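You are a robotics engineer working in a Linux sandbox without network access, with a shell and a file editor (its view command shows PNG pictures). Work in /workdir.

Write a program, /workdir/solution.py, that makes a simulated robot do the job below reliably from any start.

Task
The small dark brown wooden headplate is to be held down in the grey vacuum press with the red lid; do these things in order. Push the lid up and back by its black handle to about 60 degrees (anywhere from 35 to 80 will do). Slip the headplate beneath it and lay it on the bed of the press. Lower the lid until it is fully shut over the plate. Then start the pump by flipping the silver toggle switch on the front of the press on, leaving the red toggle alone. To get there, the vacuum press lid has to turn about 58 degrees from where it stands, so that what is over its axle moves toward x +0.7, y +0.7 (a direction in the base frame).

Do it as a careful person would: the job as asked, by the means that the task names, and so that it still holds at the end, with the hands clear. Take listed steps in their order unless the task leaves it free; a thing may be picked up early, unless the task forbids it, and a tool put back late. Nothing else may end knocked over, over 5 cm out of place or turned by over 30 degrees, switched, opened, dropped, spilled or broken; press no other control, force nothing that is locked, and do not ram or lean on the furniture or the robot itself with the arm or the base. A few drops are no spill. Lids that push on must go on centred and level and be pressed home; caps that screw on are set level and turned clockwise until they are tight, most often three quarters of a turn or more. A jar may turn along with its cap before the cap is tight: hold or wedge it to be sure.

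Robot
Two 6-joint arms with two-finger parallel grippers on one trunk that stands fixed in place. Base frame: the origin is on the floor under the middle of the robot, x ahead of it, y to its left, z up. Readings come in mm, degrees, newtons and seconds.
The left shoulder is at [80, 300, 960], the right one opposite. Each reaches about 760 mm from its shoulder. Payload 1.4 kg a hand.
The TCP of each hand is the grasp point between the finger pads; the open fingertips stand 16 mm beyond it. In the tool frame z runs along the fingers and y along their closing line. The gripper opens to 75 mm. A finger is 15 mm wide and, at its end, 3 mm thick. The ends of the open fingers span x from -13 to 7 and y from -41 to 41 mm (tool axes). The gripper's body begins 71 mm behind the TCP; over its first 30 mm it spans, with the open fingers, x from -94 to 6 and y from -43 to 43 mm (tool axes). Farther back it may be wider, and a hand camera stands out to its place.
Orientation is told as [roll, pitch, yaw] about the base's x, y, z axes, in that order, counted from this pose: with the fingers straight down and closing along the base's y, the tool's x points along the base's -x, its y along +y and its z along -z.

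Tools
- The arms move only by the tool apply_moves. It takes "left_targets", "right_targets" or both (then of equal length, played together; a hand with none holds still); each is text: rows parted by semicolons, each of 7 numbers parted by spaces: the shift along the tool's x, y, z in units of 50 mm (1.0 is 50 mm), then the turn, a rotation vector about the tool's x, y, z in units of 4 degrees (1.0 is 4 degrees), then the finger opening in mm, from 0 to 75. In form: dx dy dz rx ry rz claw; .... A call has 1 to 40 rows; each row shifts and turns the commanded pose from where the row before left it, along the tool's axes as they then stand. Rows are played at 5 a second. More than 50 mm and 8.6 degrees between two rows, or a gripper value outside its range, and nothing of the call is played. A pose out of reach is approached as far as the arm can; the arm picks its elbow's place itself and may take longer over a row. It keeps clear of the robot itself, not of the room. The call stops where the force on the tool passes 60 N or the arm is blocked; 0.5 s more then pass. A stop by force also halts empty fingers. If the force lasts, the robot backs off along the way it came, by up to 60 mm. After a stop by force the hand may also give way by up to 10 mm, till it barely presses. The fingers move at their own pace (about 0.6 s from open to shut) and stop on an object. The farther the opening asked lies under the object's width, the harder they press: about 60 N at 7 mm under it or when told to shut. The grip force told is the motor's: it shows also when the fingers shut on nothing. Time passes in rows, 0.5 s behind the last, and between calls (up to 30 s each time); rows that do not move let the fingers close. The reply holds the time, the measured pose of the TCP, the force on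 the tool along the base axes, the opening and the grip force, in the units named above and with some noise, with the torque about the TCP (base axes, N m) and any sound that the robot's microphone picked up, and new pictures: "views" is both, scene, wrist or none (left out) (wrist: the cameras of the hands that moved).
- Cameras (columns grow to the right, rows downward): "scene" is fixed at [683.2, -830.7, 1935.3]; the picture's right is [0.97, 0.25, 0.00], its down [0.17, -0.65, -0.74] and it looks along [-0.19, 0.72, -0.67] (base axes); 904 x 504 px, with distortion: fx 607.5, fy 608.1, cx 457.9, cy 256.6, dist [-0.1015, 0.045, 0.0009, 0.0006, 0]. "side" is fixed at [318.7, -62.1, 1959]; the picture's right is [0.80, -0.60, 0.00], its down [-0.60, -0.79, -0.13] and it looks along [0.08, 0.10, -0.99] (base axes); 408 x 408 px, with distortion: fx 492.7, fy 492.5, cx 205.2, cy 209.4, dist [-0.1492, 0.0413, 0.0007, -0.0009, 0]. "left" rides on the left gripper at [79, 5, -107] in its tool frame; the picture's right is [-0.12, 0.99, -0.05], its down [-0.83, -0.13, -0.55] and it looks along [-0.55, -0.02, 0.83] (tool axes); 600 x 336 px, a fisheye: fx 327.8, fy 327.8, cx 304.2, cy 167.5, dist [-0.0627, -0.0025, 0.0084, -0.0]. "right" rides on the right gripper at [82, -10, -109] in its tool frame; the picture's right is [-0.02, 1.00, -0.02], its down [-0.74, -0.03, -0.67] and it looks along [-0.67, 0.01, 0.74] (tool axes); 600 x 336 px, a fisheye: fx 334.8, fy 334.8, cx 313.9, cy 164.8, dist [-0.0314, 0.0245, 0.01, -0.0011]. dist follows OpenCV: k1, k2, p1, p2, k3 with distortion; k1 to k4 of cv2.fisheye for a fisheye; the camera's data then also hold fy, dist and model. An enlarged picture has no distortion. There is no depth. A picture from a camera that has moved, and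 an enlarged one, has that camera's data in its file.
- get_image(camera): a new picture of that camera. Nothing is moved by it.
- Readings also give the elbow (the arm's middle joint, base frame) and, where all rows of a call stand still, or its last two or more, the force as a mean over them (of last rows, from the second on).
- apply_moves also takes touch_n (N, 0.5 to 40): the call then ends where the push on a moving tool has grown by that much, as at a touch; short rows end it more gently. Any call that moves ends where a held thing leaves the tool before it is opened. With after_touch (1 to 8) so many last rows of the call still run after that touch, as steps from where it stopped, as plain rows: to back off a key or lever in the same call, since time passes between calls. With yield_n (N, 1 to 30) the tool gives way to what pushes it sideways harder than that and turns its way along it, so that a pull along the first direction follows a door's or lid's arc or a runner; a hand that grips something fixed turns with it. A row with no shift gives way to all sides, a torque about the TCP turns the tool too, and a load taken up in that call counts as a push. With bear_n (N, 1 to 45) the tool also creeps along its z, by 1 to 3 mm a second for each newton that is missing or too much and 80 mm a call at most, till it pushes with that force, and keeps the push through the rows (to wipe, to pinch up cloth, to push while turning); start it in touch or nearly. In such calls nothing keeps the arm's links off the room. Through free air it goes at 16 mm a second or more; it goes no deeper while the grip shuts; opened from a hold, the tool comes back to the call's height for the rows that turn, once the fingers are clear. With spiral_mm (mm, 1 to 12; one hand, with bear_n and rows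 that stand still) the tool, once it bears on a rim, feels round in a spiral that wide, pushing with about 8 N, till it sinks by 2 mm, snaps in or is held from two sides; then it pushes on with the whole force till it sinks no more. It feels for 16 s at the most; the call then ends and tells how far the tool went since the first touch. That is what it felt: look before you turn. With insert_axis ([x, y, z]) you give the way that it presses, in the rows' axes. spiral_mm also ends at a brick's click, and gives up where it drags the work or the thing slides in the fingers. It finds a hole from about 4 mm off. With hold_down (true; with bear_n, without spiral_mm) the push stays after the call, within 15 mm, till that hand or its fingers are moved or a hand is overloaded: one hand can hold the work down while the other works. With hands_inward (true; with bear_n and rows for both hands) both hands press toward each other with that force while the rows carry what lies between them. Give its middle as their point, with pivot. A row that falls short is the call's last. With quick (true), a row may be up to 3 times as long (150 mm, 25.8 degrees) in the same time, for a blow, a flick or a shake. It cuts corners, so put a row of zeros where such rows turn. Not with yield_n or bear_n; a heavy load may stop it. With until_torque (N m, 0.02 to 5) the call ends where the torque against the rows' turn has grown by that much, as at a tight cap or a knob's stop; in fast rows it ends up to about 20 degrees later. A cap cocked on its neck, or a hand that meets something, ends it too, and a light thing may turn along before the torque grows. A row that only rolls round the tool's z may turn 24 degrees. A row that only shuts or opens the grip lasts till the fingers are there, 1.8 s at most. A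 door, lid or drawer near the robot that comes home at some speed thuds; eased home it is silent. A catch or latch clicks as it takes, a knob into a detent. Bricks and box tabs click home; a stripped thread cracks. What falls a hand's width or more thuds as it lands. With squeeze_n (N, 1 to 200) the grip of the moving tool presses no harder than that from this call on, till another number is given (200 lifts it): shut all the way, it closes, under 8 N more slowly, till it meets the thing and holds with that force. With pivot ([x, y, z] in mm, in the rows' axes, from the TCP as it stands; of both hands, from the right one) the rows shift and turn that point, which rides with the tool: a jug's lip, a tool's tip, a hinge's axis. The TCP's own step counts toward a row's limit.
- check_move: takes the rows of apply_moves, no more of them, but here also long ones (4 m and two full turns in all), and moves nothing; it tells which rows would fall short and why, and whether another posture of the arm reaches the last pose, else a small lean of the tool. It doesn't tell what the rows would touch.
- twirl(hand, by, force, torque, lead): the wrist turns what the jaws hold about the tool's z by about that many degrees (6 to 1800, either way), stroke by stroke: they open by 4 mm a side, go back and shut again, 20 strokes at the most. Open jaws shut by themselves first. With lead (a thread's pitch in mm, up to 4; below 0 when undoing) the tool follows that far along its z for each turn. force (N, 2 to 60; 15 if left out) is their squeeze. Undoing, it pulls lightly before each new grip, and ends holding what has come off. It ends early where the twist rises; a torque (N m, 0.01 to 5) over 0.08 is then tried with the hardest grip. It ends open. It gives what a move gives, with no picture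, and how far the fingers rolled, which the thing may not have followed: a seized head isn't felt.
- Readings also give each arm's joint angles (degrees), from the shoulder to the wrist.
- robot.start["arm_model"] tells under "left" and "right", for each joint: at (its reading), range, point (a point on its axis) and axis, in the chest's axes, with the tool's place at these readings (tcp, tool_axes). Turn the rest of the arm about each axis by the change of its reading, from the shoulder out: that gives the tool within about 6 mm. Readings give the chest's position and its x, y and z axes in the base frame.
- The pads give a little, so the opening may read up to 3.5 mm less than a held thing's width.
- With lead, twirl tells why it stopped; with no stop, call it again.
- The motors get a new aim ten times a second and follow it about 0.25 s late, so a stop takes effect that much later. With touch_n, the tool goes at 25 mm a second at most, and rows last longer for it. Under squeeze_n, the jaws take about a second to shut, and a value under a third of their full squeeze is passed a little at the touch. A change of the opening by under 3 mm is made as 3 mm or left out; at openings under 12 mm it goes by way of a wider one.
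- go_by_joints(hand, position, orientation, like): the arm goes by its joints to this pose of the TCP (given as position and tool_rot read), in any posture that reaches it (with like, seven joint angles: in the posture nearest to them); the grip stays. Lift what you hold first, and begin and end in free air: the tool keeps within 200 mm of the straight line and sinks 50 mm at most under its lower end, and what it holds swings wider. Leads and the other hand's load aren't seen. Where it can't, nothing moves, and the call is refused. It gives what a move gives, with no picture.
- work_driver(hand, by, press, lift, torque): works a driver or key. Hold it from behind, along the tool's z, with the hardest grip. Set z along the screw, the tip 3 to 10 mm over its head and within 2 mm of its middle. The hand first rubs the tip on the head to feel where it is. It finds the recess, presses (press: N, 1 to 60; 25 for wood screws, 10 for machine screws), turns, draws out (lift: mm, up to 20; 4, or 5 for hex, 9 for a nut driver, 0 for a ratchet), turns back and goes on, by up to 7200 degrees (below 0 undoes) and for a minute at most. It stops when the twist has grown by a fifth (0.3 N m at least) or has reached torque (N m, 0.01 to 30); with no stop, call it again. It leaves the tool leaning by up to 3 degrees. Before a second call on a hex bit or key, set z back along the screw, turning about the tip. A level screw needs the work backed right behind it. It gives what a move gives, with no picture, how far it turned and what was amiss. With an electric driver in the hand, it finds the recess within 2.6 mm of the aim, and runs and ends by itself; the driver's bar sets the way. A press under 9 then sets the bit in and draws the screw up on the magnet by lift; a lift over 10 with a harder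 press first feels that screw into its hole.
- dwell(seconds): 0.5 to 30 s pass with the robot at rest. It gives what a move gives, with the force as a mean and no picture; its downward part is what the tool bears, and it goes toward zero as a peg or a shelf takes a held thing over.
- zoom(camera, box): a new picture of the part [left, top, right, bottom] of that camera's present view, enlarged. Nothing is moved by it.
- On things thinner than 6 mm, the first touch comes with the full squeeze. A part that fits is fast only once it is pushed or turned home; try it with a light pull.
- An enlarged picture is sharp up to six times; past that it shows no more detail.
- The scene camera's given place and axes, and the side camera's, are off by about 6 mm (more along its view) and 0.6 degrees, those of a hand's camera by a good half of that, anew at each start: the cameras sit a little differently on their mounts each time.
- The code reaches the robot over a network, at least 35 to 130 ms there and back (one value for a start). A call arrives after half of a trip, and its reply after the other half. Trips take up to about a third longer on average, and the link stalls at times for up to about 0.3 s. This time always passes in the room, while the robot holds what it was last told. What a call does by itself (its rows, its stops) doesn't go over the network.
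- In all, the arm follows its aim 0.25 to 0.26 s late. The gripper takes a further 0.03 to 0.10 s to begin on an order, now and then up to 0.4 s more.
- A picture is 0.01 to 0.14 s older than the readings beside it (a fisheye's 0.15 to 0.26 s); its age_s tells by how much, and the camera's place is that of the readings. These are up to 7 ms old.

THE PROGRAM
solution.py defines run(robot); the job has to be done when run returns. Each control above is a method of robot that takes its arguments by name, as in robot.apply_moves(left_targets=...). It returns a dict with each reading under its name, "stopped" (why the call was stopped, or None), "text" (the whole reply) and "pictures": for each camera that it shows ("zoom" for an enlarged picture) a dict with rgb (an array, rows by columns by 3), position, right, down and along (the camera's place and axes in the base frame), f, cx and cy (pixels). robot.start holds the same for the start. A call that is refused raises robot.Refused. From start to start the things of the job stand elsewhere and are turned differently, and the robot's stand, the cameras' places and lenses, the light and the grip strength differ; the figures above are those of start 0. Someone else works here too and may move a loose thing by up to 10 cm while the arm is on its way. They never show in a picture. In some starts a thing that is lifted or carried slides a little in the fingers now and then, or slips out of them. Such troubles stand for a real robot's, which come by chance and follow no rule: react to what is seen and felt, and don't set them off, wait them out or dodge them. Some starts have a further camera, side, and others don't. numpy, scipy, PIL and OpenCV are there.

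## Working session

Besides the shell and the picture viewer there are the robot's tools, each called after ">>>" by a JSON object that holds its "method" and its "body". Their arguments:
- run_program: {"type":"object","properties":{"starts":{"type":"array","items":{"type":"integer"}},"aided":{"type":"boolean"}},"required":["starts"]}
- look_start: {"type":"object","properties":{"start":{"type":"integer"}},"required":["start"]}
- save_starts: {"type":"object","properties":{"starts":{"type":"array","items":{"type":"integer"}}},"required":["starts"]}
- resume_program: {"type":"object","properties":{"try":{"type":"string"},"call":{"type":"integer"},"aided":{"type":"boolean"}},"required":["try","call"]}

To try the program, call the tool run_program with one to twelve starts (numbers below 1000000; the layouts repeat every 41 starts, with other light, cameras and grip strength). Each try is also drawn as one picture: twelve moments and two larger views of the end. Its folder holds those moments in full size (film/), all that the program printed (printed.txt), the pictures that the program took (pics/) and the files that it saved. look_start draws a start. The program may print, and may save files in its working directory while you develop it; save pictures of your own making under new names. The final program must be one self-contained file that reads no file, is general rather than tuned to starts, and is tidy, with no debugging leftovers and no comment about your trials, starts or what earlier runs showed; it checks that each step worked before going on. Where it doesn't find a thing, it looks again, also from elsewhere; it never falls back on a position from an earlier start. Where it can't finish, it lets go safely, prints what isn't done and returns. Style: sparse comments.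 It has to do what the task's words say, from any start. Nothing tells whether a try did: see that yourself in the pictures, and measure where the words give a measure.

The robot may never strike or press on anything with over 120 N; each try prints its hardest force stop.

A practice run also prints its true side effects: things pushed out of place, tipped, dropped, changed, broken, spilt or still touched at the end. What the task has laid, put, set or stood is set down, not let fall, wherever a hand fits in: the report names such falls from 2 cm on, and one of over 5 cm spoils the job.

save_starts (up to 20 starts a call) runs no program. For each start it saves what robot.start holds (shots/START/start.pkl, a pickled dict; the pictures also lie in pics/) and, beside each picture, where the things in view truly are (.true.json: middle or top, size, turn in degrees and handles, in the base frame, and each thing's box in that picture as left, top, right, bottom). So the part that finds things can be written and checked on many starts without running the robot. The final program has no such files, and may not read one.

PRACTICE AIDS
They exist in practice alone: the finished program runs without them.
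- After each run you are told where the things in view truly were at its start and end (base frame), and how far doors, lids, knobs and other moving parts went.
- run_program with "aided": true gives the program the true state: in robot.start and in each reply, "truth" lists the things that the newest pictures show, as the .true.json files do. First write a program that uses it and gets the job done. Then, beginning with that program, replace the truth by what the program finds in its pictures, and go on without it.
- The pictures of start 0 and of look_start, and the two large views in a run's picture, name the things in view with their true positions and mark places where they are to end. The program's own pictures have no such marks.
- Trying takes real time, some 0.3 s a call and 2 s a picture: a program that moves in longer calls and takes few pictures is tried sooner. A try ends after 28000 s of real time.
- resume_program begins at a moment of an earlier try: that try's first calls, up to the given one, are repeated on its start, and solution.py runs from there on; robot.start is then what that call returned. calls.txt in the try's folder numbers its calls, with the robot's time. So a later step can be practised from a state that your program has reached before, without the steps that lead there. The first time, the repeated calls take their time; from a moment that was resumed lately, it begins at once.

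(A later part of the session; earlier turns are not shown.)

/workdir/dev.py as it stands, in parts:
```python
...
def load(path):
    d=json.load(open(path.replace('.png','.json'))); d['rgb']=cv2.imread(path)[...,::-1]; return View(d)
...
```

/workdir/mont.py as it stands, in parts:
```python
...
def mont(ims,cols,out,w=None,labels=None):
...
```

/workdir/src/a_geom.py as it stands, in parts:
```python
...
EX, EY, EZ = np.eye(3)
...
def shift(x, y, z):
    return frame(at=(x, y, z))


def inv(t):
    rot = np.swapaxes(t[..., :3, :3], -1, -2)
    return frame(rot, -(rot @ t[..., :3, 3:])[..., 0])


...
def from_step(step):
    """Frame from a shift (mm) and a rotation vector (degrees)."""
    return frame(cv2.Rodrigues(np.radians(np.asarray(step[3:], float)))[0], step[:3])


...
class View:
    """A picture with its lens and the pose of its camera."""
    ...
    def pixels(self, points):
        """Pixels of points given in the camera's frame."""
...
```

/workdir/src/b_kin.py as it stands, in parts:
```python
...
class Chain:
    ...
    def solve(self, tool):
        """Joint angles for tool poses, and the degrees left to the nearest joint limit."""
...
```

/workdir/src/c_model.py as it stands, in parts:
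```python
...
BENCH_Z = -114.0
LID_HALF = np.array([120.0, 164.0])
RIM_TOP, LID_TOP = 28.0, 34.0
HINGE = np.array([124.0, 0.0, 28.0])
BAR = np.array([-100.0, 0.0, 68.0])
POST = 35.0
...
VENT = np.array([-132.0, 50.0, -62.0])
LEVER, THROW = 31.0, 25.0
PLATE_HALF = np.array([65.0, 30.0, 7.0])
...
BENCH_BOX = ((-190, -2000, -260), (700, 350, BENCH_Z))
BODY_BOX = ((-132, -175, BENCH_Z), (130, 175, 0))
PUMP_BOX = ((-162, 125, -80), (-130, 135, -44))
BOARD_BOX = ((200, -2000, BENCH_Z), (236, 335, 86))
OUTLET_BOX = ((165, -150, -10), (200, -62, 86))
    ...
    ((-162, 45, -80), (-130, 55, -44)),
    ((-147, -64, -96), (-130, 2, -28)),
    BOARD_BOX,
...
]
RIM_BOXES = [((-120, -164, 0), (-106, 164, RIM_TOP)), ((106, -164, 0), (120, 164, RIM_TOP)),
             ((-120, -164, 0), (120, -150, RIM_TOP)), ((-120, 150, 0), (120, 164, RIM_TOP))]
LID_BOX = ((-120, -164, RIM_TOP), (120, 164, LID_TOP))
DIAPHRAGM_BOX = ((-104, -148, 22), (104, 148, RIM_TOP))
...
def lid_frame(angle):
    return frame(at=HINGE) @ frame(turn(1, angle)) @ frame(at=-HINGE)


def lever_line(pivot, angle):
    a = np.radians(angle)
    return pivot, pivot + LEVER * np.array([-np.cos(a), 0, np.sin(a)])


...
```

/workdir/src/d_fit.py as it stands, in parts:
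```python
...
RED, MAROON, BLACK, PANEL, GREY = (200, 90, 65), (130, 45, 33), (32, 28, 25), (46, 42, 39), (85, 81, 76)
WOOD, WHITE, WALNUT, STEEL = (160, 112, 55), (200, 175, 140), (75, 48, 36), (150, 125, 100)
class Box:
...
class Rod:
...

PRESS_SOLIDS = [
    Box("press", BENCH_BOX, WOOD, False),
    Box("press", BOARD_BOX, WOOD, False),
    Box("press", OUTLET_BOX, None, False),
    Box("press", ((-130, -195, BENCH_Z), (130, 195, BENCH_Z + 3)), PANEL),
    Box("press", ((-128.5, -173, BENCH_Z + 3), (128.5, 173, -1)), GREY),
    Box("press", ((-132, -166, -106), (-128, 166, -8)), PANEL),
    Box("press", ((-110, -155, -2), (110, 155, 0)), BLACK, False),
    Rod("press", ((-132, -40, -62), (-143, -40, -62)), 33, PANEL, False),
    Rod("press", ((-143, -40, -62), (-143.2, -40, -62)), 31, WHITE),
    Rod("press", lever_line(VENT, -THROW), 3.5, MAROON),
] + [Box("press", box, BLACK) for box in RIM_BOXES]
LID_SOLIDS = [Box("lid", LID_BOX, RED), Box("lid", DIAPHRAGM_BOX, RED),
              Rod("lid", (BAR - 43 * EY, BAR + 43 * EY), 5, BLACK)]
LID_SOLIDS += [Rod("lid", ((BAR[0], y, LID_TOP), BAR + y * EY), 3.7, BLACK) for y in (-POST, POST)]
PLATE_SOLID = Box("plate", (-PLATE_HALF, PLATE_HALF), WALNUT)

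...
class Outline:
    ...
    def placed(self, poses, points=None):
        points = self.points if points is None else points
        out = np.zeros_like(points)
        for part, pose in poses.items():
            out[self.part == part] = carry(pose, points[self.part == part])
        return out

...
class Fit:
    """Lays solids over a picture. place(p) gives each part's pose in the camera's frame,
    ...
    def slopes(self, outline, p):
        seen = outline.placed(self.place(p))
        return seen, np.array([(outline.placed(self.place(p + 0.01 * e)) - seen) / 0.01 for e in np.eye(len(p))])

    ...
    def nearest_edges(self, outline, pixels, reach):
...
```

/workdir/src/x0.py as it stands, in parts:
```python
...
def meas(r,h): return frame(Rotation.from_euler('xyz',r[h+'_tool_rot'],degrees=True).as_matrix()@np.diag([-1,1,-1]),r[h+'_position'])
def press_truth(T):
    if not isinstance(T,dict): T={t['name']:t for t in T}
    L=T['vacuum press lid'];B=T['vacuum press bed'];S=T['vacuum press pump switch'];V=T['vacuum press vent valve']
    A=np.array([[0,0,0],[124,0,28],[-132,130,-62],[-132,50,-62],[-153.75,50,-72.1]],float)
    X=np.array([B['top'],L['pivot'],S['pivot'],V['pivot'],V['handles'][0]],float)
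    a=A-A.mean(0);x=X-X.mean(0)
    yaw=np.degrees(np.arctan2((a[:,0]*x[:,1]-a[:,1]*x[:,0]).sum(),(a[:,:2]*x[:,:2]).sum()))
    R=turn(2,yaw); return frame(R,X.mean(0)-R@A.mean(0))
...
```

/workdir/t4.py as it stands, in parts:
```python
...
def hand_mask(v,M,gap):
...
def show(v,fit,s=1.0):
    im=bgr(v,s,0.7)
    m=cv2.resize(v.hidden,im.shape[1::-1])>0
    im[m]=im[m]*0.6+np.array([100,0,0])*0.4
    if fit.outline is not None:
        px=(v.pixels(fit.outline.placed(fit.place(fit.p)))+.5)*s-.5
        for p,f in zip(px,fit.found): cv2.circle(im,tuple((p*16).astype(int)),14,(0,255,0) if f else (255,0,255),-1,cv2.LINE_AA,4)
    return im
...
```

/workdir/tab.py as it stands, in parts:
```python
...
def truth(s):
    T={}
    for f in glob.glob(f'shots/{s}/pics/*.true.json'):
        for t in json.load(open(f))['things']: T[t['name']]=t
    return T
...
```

View /workdir/v/a.png

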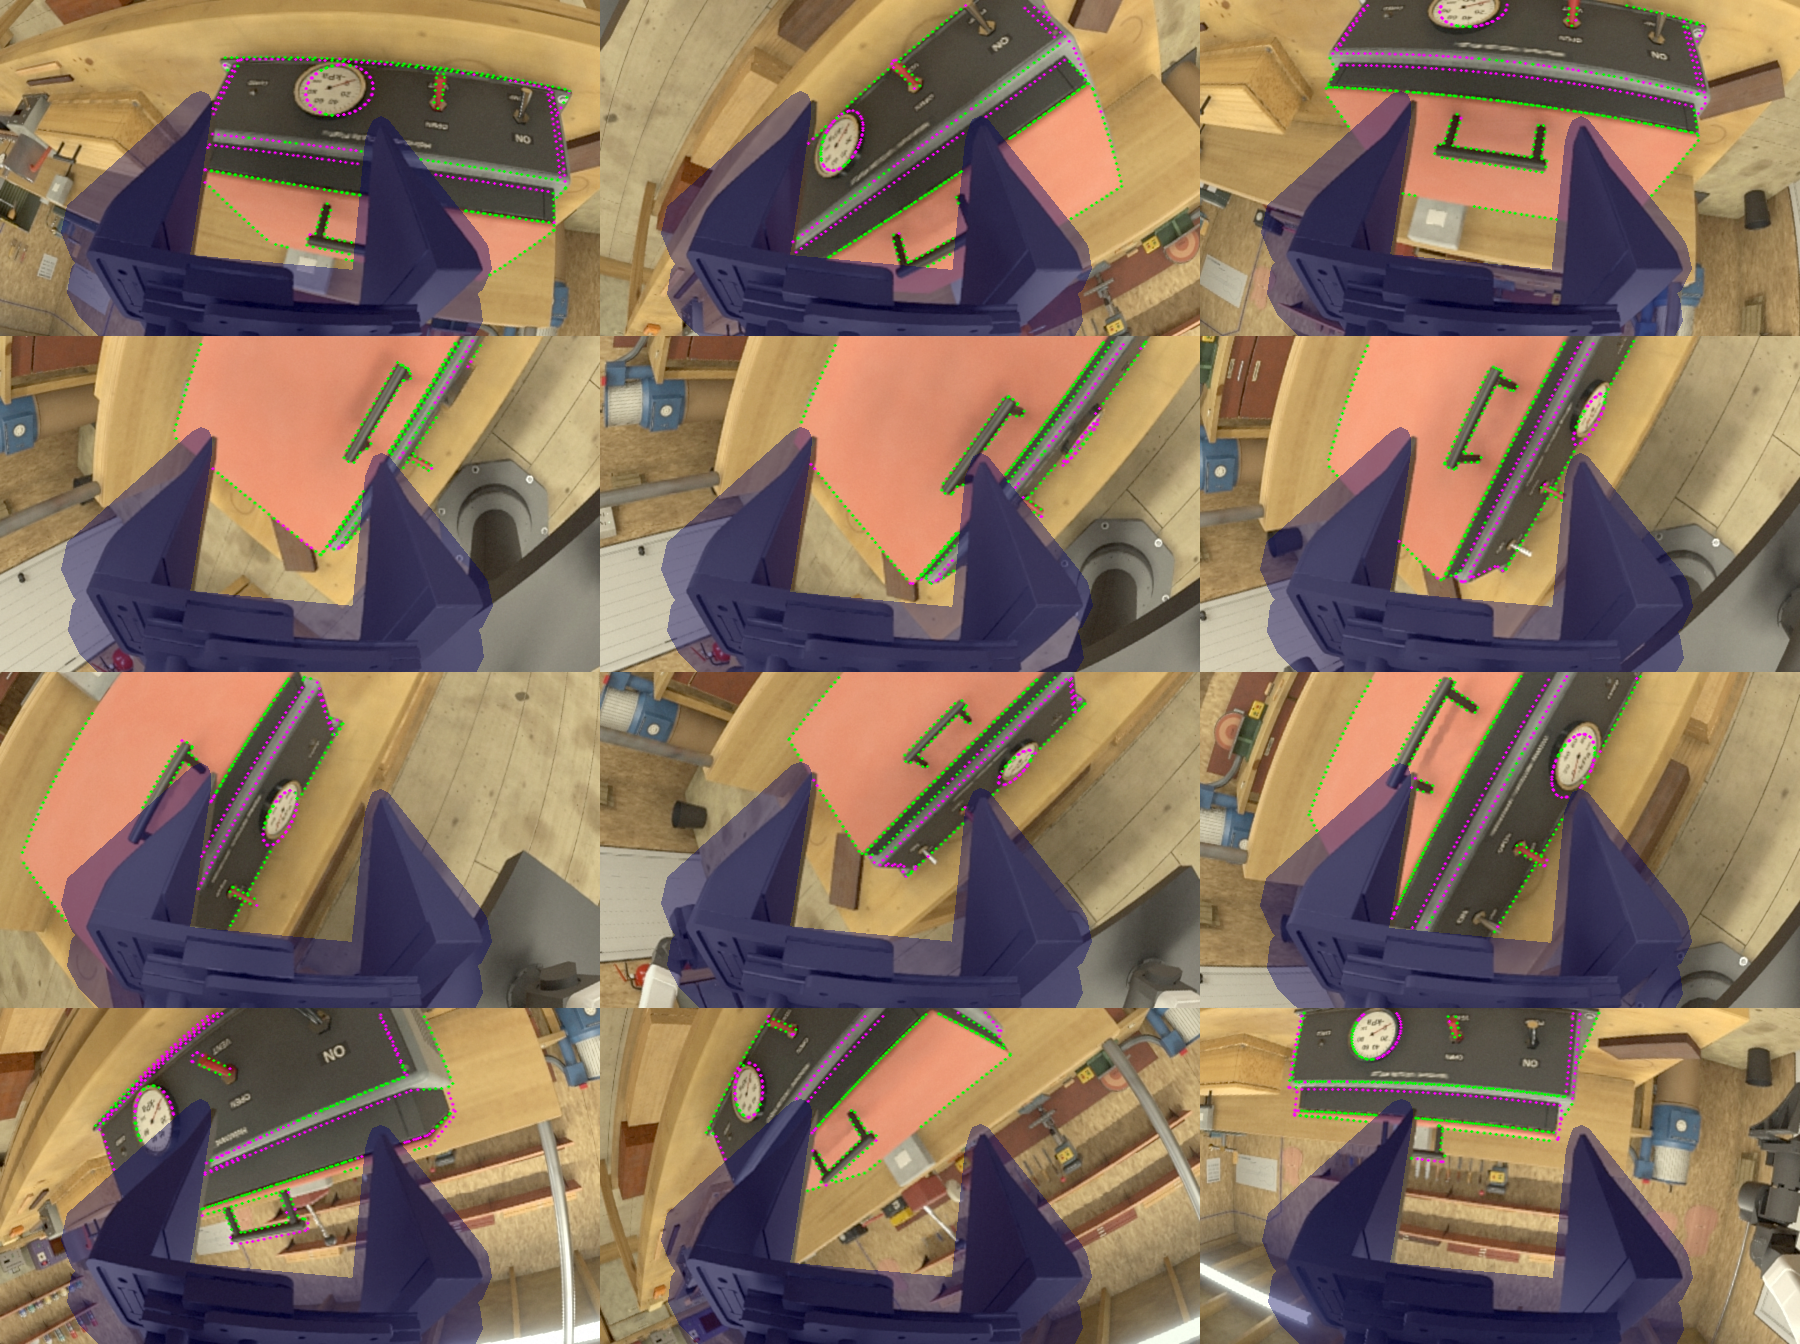

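```bash
cd /workdir && cat > t5.py <<'E'
from t4 import *
import d_fit
D0=dict(lx0=-120,lx1=120,ly=164,lz0=28,lz1=34,rx=-120,ry=164,bx=-130,by=173,bz=-3,px=-132,py=166,pz0=-106,pz1=-10,fx=-130,fy=195,fz=-111,gx=-143,gy=-46,gz=-62,gr=29,hl=43,hr=5,py_=35,pr=3.7,vr=3.5,vl=31,bx1=130)
def solids(D):
    g=D
    S=[Box("press", BENCH_BOX, WOOD, False),Box("press", BOARD_BOX, WOOD, False),Box("press", OUTLET_BOX, None, False),
    Box("press", ((g['fx'], -g['fy'], BENCH_Z), (-g['fx'], g['fy'], g['fz'])), GREY),
    Box("press", ((g['bx'], -g['by'], g['fz']), (g['bx1'], g['by'], g['bz'])), GREY),
    Box("press", ((g['px'], -g['py'], g['pz0']), (-125, g['py'], g['pz1'])), PANEL),
    Rod("press", ((-132, g['gy'], g['gz']), (g['gx'], g['gy'], g['gz'])), g['gr']+2, PANEL, False),
    Rod("press", ((g['gx'], g['gy'], g['gz']), (g['gx']-.2, g['gy'], g['gz'])), g['gr'], WHITE),
    Rod("press", (VENT,VENT+g['vl']*np.array([-np.cos(.436),0,-np.sin(.436)])), g['vr'], MAROON),
    Box("press",((g['rx'],-g['ry'],g['bz']),(-g['rx'],g['ry'],g['lz0'])),BLACK),
    Box("lid",((g['lx0'],-g['ly'],g['lz0']),(g['lx1'],g['ly'],g['lz1'])),RED),
    Rod("lid", (BAR - g['hl'] * EY, BAR + g['hl'] * EY), g['hr'], BLACK)]
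    S+=[Rod("lid", ((BAR[0], y, g['lz1']), BAR + y * EY), g['pr'], BLACK) for y in (-g['py_'], g['py_'])]
    return S
def moved(a,b,P):
    if isinstance(a,Box): return b.low+(P-a.low)/(a.high-a.low)*(b.high-b.low)
    u=(P-a.start)@a.axis;rad=P-a.start-u[:,None]*a.axis
    return b.start+(u/a.length*b.length)[:,None]*b.axis+rad*b.radius/a.radius
def items():
  out=[]
  for s in (25,5,10,3,27,1):
    for tag,r,pic,T in pickle.load(open(f'runs/006_start{s}/log.pkl','rb')):
        if tag!='cal': continue
        P=press_truth(T);h='right' if P[1,3]<0 else 'left'
        v=View(pic);M=meas(r,h);hand_mask(v,M,r[h+'_finger_gap'])
        W=inv(v.pose)@M@shift(-44,0,-166);WP=inv(W)@inv(v.pose)@P
        def place(p,W=W,WP=WP):
            t=W@from_step(p*[10,10,10,3,3,3])@WP
            return {'press':t,'lid':t}
        out.append(dict(s=s,r=r,v=v,P=P,h=h,place=place,M=M,p=None))
  return out
if __name__=='__main__':
  I=items();D=dict(D0);keys=list(D)
  for it in range(6):
    S=solids(D);dS=[solids({**D,k:D[k]+.1}) for k in keys]
    H=np.eye(len(keys))/25;g=-np.array([D[k]-D0[k] for k in keys])/25;sh=[]
    for x in I:
        v=x['v'];f=Fit(v,S,x['place'],6,search=it in(0,3),first=None if it in (0,3) else x['p']);x['p']=f.p;x['fit']=f;sh.append(f.share)
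        if f.share<0.5: continue
        o=f.outline;seen,sl=f.slopes(o,f.p);px=v.pixels(seen);reach=(7,6,5,4,3,3)[it]
        off,st=f.nearest_edges(o,px,reach)
        A=(((v.pixels(seen+.01*sl)-px)*o.normal).sum(-1)/.01).T
        B=[]
        for S2 in dS:
            Q=o.points.copy()
            for n in set(o.owner): Q[o.owner==n]=moved(S[n],S2[n],Q[o.owner==n])
            B.append(((v.pixels(o.placed(x['place'](f.p),Q))-px)*o.normal).sum(-1)/.1)
        B=np.array(B).T;w=o.weight*st/(1+(off/(reach/2.5))**2)**2/4
        AA=np.linalg.inv(A.T*w@A+np.eye(6));AB=A.T*w@B
        H+=B.T*w@B-AB.T@AA@AB;g+=B.T@(w*off)-AB.T@AA@(A.T@(w*off)-f.p)
    d=np.linalg.solve(H,g)
    for k,e in zip(keys,d): D[k]+=e
    print(round(np.mean(sh),3),{k:round(float(D[k]),1) for k in keys})
  print(dict(zip(keys,np.sqrt(np.diag(np.linalg.inv(H))).round(1).tolist())))
  print(np.round(np.array(sh)*100))
  pickle.dump((D,[x['p'] for x in I]),open('v/ba.pkl','wb'))
  ims=[show(x['v'],x['fit']) for x in I[3::7]]
  cv2.imwrite('v/a.png',np.vstack([np.hstack(ims[i:i+3]) for i in range(0,12,3)]))
E
time python t5.py
```

```text
0.842 {'lx0': -119.8, 'lx1': 119.3, 'ly': 164.5, 'lz0': 28.7, 'lz1': 33.9, 'rx': -119.9, 'ry': 164.6, 'bx': -130.3, 'by': 176.6, 'bz': -3.7, 'px': -132.3, 'py': 169.5, 'pz0': -105.9, 'pz1': -10.3, 'fx': -130.2, 'fy': 198.0, 'fz': -111.9, 'gx': -140.9, 'gy': -47.8, 'gz': -63.9, 'gr': 30.2, 'hl': 42.7, 'hr': 4.6, 'py_': 35.1, 'pr': 3.5, 'vr': 3.8, 'vl': 29.2, 'bx1': 130.5}
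0.896 {'lx0': -119.9, 'lx1': 119.2, 'ly': 164.6, 'lz0': 28.8, 'lz1': 33.9, 'rx': -119.9, 'ry': 164.7, 'bx': -130.4, 'by': 177.5, 'bz': -3.7, 'px': -132.3, 'py': 172.1, 'pz0': -106.9, 'pz1': -10.4, 'fx': -130.4, 'fy': 198.8, 'fz': -112.9, 'gx': -140.4, 'gy': -48.5, 'gz': -64.7, 'gr': 30.9, 'hl': 42.6, 'hr': 4.6, 'py_': 35.1, 'pr': 3.5, 'vr': 3.9, 'vl': 28.7, 'bx1': 130.0}
0.903 {'lx0': -119.9, 'lx1': 119.0, 'ly': 164.6, 'lz0': 28.9, 'lz1': 33.9, 'rx': -119.8, 'ry': 164.7, 'bx': -130.4, 'by': 177.8, 'bz': -3.6, 'px': -132.0, 'py': 173.6, 'pz0': -108.7, 'pz1': -10.5, 'fx': -130.4, 'fy': 198.8, 'fz': -113.1, 'gx': -140.4, 'gy': -48.9, 'gz': -65.1, 'gr': 31.5, 'hl': 42.6, 'hr': 4.6, 'py_': 35.1, 'pr': 3.5, 'vr': 3.9, 'vl': 28.5, 'bx1': 129.8}
0.912 {'lx0': -119.8, 'lx1': 118.9, 'ly': 164.6, 'lz0': 28.9, 'lz1': 33.8, 'rx': -119.8, 'ry': 164.7, 'bx': -130.5, 'by': 178.0, 'bz': -3.7, 'px': -131.6, 'py': 174.2, 'pz0': -111.2, 'pz1': -10.8, 'fx': -130.6, 'fy': 198.8, 'fz': -113.1, 'gx': -140.7, 'gy': -49.5, 'gz': -65.3, 'gr': 32.1, 'hl': 42.6, 'hr': 4.6, 'py_': 35.1, 'pr': 3.5, 'vr': 3.9, 'vl': 28.5, 'bx1': 129.4}
0.93 {'lx0': -119.8, 'lx1': 118.8, 'ly': 164.6, 'lz0': 28.9, 'lz1': 33.7, 'rx': -119.8, 'ry': 164.6, 'bx': -130.6, 'by': 178.1, 'bz': -3.7, 'px': -131.3, 'py': 174.5, 'pz0': -112.0, 'pz1': -10.9, 'fx': -130.6, 'fy': 198.7, 'fz': -113.1, 'gx': -140.9, 'gy': -49.8, 'gz': -65.1, 'gr': 32.4, 'hl': 42.6, 'hr': 4.6, 'py_': 35.1, 'pr': 3.6, 'vr': 3.9, 'vl': 28.5, 'bx1': 129.5}
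0.935 {'lx0': -119.8, 'lx1': 118.8, 'ly': 164.5, 'lz0': 28.9, 'lz1': 33.6, 'rx': -119.7, 'ry': 164.6, 'bx': -130.6, 'by': 178.1, 'bz': -3.7, 'px': -131.1, 'py': 174.6, 'pz0': -112.4, 'pz1': -11.0, 'fx': -130.5, 'fy': 198.6, 'fz': -113.1, 'gx': -141.0, 'gy': -50.1, 'gz': -64.9, 'gr': 32.7, 'hl': 42.5, 'hr': 4.6, 'py_': 35.0, 'pr': 3.6, 'vr': 3.9, 'vl': 28.4, 'bx1': 129.6}
{'lx0': 0.1, 'lx1': 0.6, 'ly': 0.3, 'lz0': 0.1, 'lz1': 0.2, 'rx': 0.1, 'ry': 0.3, 'bx': 0.2, 'by': 0.3, 'bz': 0.1, 'px': 0.2, 'py': 0.3, 'pz0': 0.3, 'pz1': 0.2, 'fx': 0.4, 'fy': 0.4, 'fz': 0.4, 'gx': 0.2, 'gy': 0.2, 'gz': 0.3, 'gr': 0.1, 'hl': 0.2, 'hr': 0.1, 'py_': 0.1, 'pr': 0.1, 'vr': 0.1, 'vl': 0.3, 'bx1': 1.5}
[92. 94. 97. 92. 94. 93. 91. 94. 94. 94. 95. 88. 95. 95. 86. 90. 92. 89. 95. 94. 92. 91. 94. 96. 95. 91. 89. 90. 94. 97. 96. 98. 93. 94. 94. 96. 96. 90. 89. 95. 93. 93.
 95. 98. 97. 82. 95. 99. 98. 87. 96. 97. 88. 94. 96. 92. 95. 86. 95. 96. 98. 95. 98. 97. 97. 99. 94. 95. 95. 82. 97. 93. 88. 94. 92. 96. 92. 93. 92. 94. 98. 98. 92. 88.]
real	0m52.044s
user	1m23.347s
sys	0m2.098s
```

View /workdir/v/a.png

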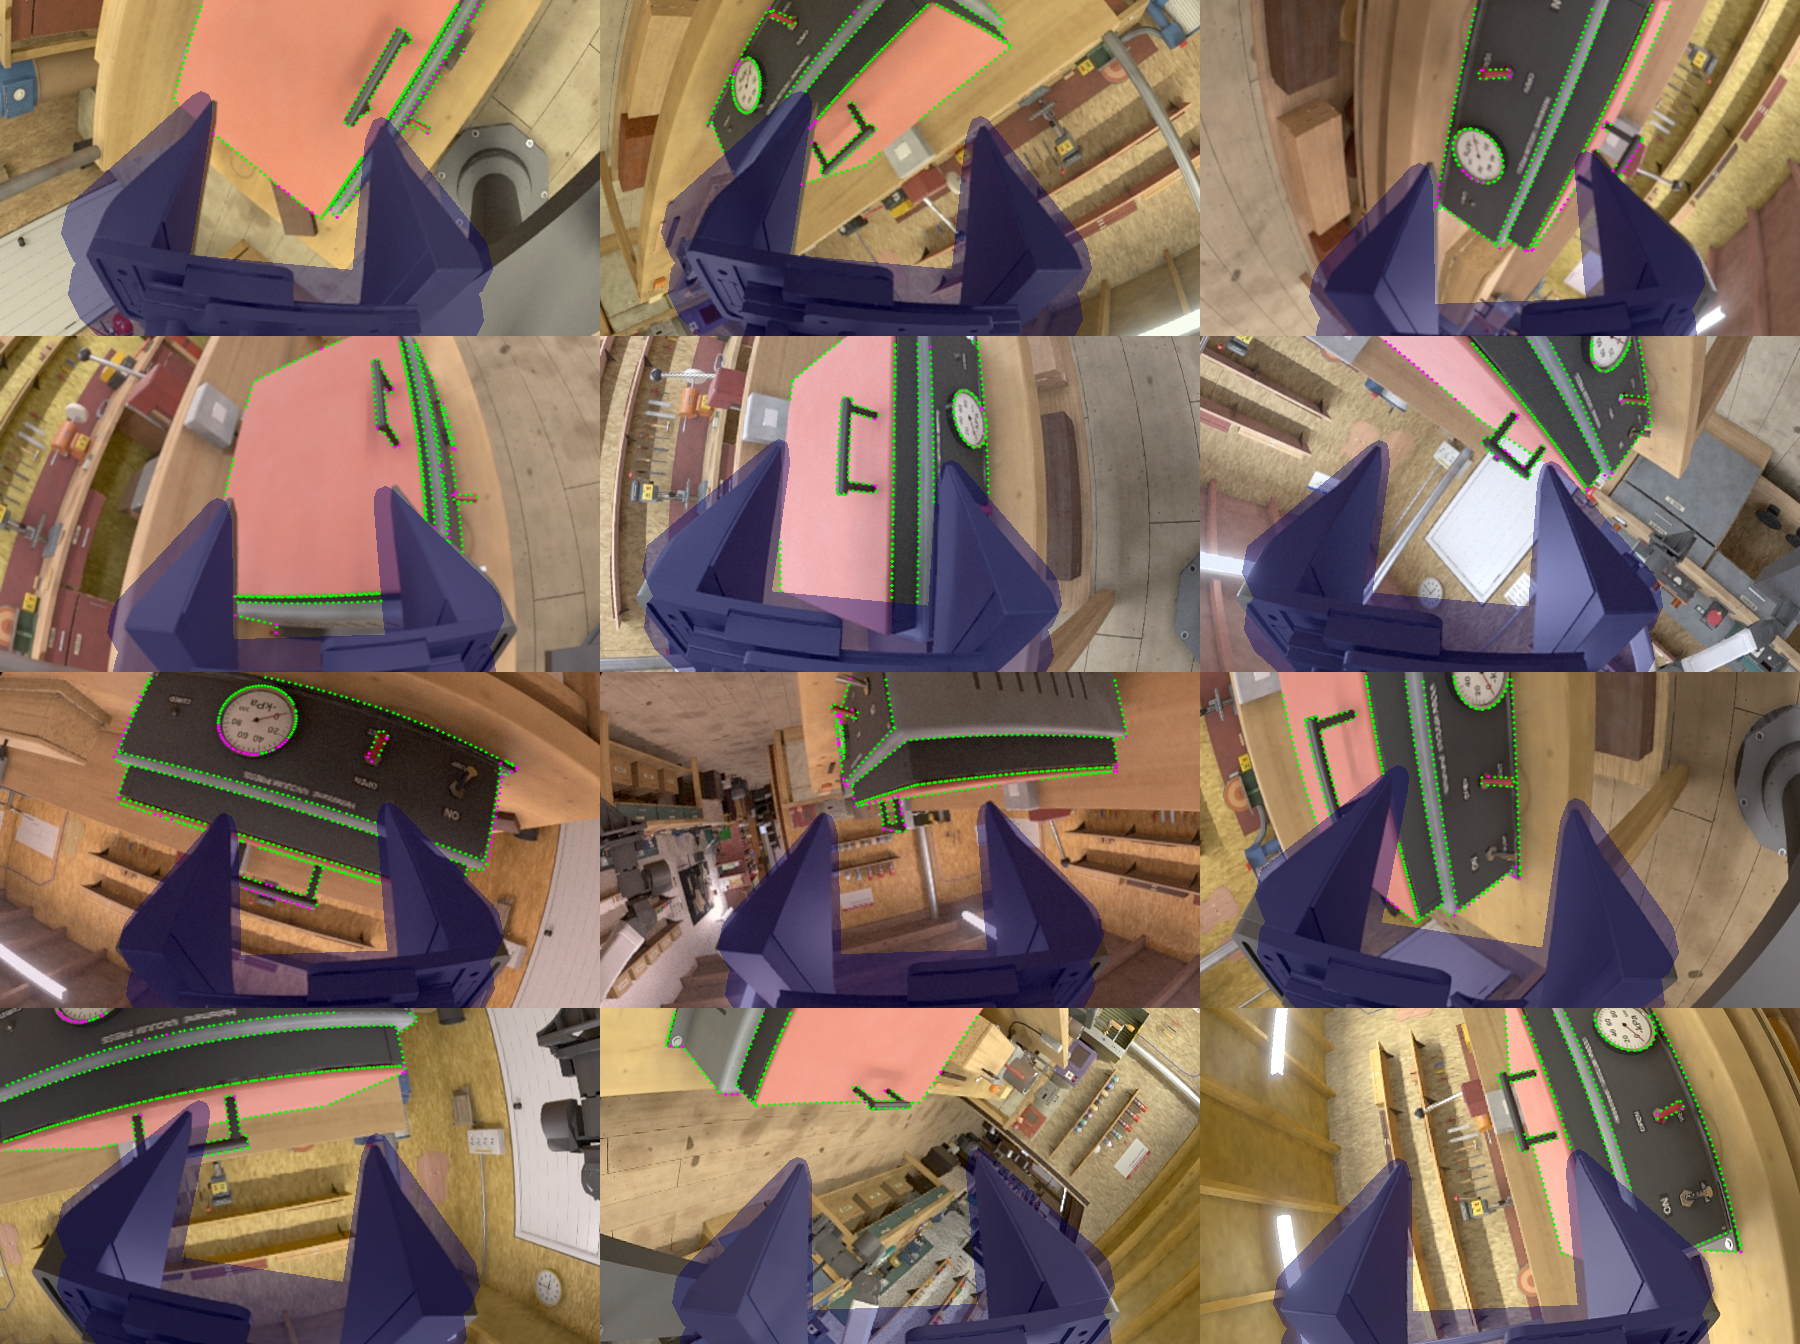

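```bash
cd /workdir && python - <<'E'
import re
t=open('src/d_fit.py').read()
a=t.index('PRESS_SOLIDS = [');b=t.index('PLATE_SOLID')
t=t[:a]+'''PRESS_SOLIDS = [
    Box("press", BENCH_BOX, WOOD, False),
    Box("press", BOARD_BOX, WOOD, False),
    Box("press", OUTLET_BOX, None, False),
    Box("press", ((-130.3, -198.5, BENCH_Z), (130.3, 198.5, BENCH_Z + 1.5)), GREY),
    Box("press", ((-130.5, -178, BENCH_Z + 1.5), (130, 178, -3.7)), GREY),
    Box("press", ((-131, -174.6, BENCH_Z + 1.6), (-125, 174.6, -11)), PANEL),
    Box("press", ((-110, -155, -4), (110, 155, 0)), BLACK, False),
    Rod("press", (GAUGE + 10 * EX, GAUGE), 35, PANEL, False),
    Rod("press", (GAUGE, GAUGE - 0.2 * EX), 32.8, WHITE),
    Rod("press", lever_line(VENT, -THROW), 3.9, MAROON),
] + [Box("press", box, BLACK) for box in RIM_BOXES]
LID_SOLIDS = [Box("lid", LID_BOX, RED), Box("lid", DIAPHRAGM_BOX, RED),
              Rod("lid", (BAR - 42.5 * EY, BAR + 42.5 * EY), 4.7, BLACK)]
LID_SOLIDS += [Rod("lid", ((BAR[0], y, LID_TOP), BAR + y * EY), 3.6, BLACK) for y in (-POST, POST)]
'''+t[b:]
open('src/d_fit.py','w').write(t)
t=open('src/c_model.py').read()
t=t.replace('LEVER, THROW = 31.0, 25.0','GAUGE = np.array([-141.0, -50.0, -65.0])\nLEVER, THROW = 28.5, 25.0')
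t=t.replace('RIM_TOP, LID_TOP = 28.0, 34.0','RIM_TOP, LID_TOP = 28.8, 33.8')
t=t.replace('''RIM_BOXES = [((-120, -164, 0), (-106, 164, RIM_TOP)), ((106, -164, 0), (120, 164, RIM_TOP)),
             ((-120, -164, 0), (120, -150, RIM_TOP)), ((-120, 150, 0), (120, 164, RIM_TOP))]
LID_BOX = ((-120, -164, RIM_TOP), (120, 164, LID_TOP))''','''RIM_BOXES = [((-120, -165, -3.7), (-106, 165, RIM_TOP)), ((106, -165, -3.7), (120, 165, RIM_TOP)),
             ((-120, -165, -3.7), (120, -151, RIM_TOP)), ((-120, 151, -3.7), (120, 165, RIM_TOP))]
LID_BOX = ((-120, -165, RIM_TOP), (120, 165, LID_TOP))''')
t=t.replace('BODY_BOX = ((-132, -175, BENCH_Z), (130, 175, 0))','BODY_BOX = ((-132, -179, BENCH_Z), (130, 179, 0))')
t=t.replace('((-147, -64, -96), (-130, 2, -28))','((-143, -85, -100), (-130, -15, -30))')
open('src/c_model.py','w').write(t)
E
cat > t6.py <<'E'
from t5 import *
log=pickle.load(open('runs/005_start25/log.pkl','rb'))
ims=[]
for tag,r,pic,T in log:
    P=press_truth({**T,'vacuum press lid':{**T['vacuum press lid'],'handles':truth(25)['vacuum press lid']['handles']}});h='right';ang=T['vacuum press lid']['now']
    if ang<30 or tag=='held': continue
    v=View(pic);M=meas(r,h)
    if tag not in('scene','side'):
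        hand_mask(v,M,r[h+'_finger_gap']);W=inv(v.pose)@M@shift(-44,0,-166);sg=[10,10,10,3,3,3]
    else: W=np.eye(4);sg=[6,6,10,.6,.6,.6]
    WP=inv(W)@inv(v.pose)@P
    def place(p):
        t=W@from_step(p[:6]*sg)@WP
        return {'press':t,'lid':t@lid_frame(ang+3*p[6])}
    fit=Fit(v,PRESS_SOLIDS+LID_SOLIDS,place,7);print(tag,v.size,ang,fit.p,round(fit.share,2))
    ims.append(show(v,fit,900/v.size[0]))
mont(ims[2:],2,'v/a.png',900)
E
python t6.py
```

```text
scene [904 506] 55.4 [ 0.6 -1.8 -1.2 -0.9 -1.   0.7 -0.1] 0.69
side [408 408] 55.4 [-0.6 -0.1 -0.1 -0.3 -0.2 -0.   0.1] 0.55
open [600 336] 55.1 [-0.4  0.1 -0.7 -1.6  0.2 -0.1 -0.1] 0.8
scene [904 506] 55.1 [-0.1 -0.4 -0.3  0.1 -0.6  0.5 -0. ] 0.8
side [408 408] 55.1 [-0.4  0.2  0.1 -0.2 -0.4 -0.1  0.2] 0.65
bed [600 336] 55.1 [-0.5 -0.2 -0.4 -0.8 -1.1  0.1  0.1] 0.66
sw [600 336] 55.1 [-1.5  0.3 -0.6 -0.9 -0.1  0.8 -1. ] 0.65
plate [600 336] 55.1 [-0.2  0.1 -0.1 -1.3 -0.7  0.7  0. ] 0.86
```

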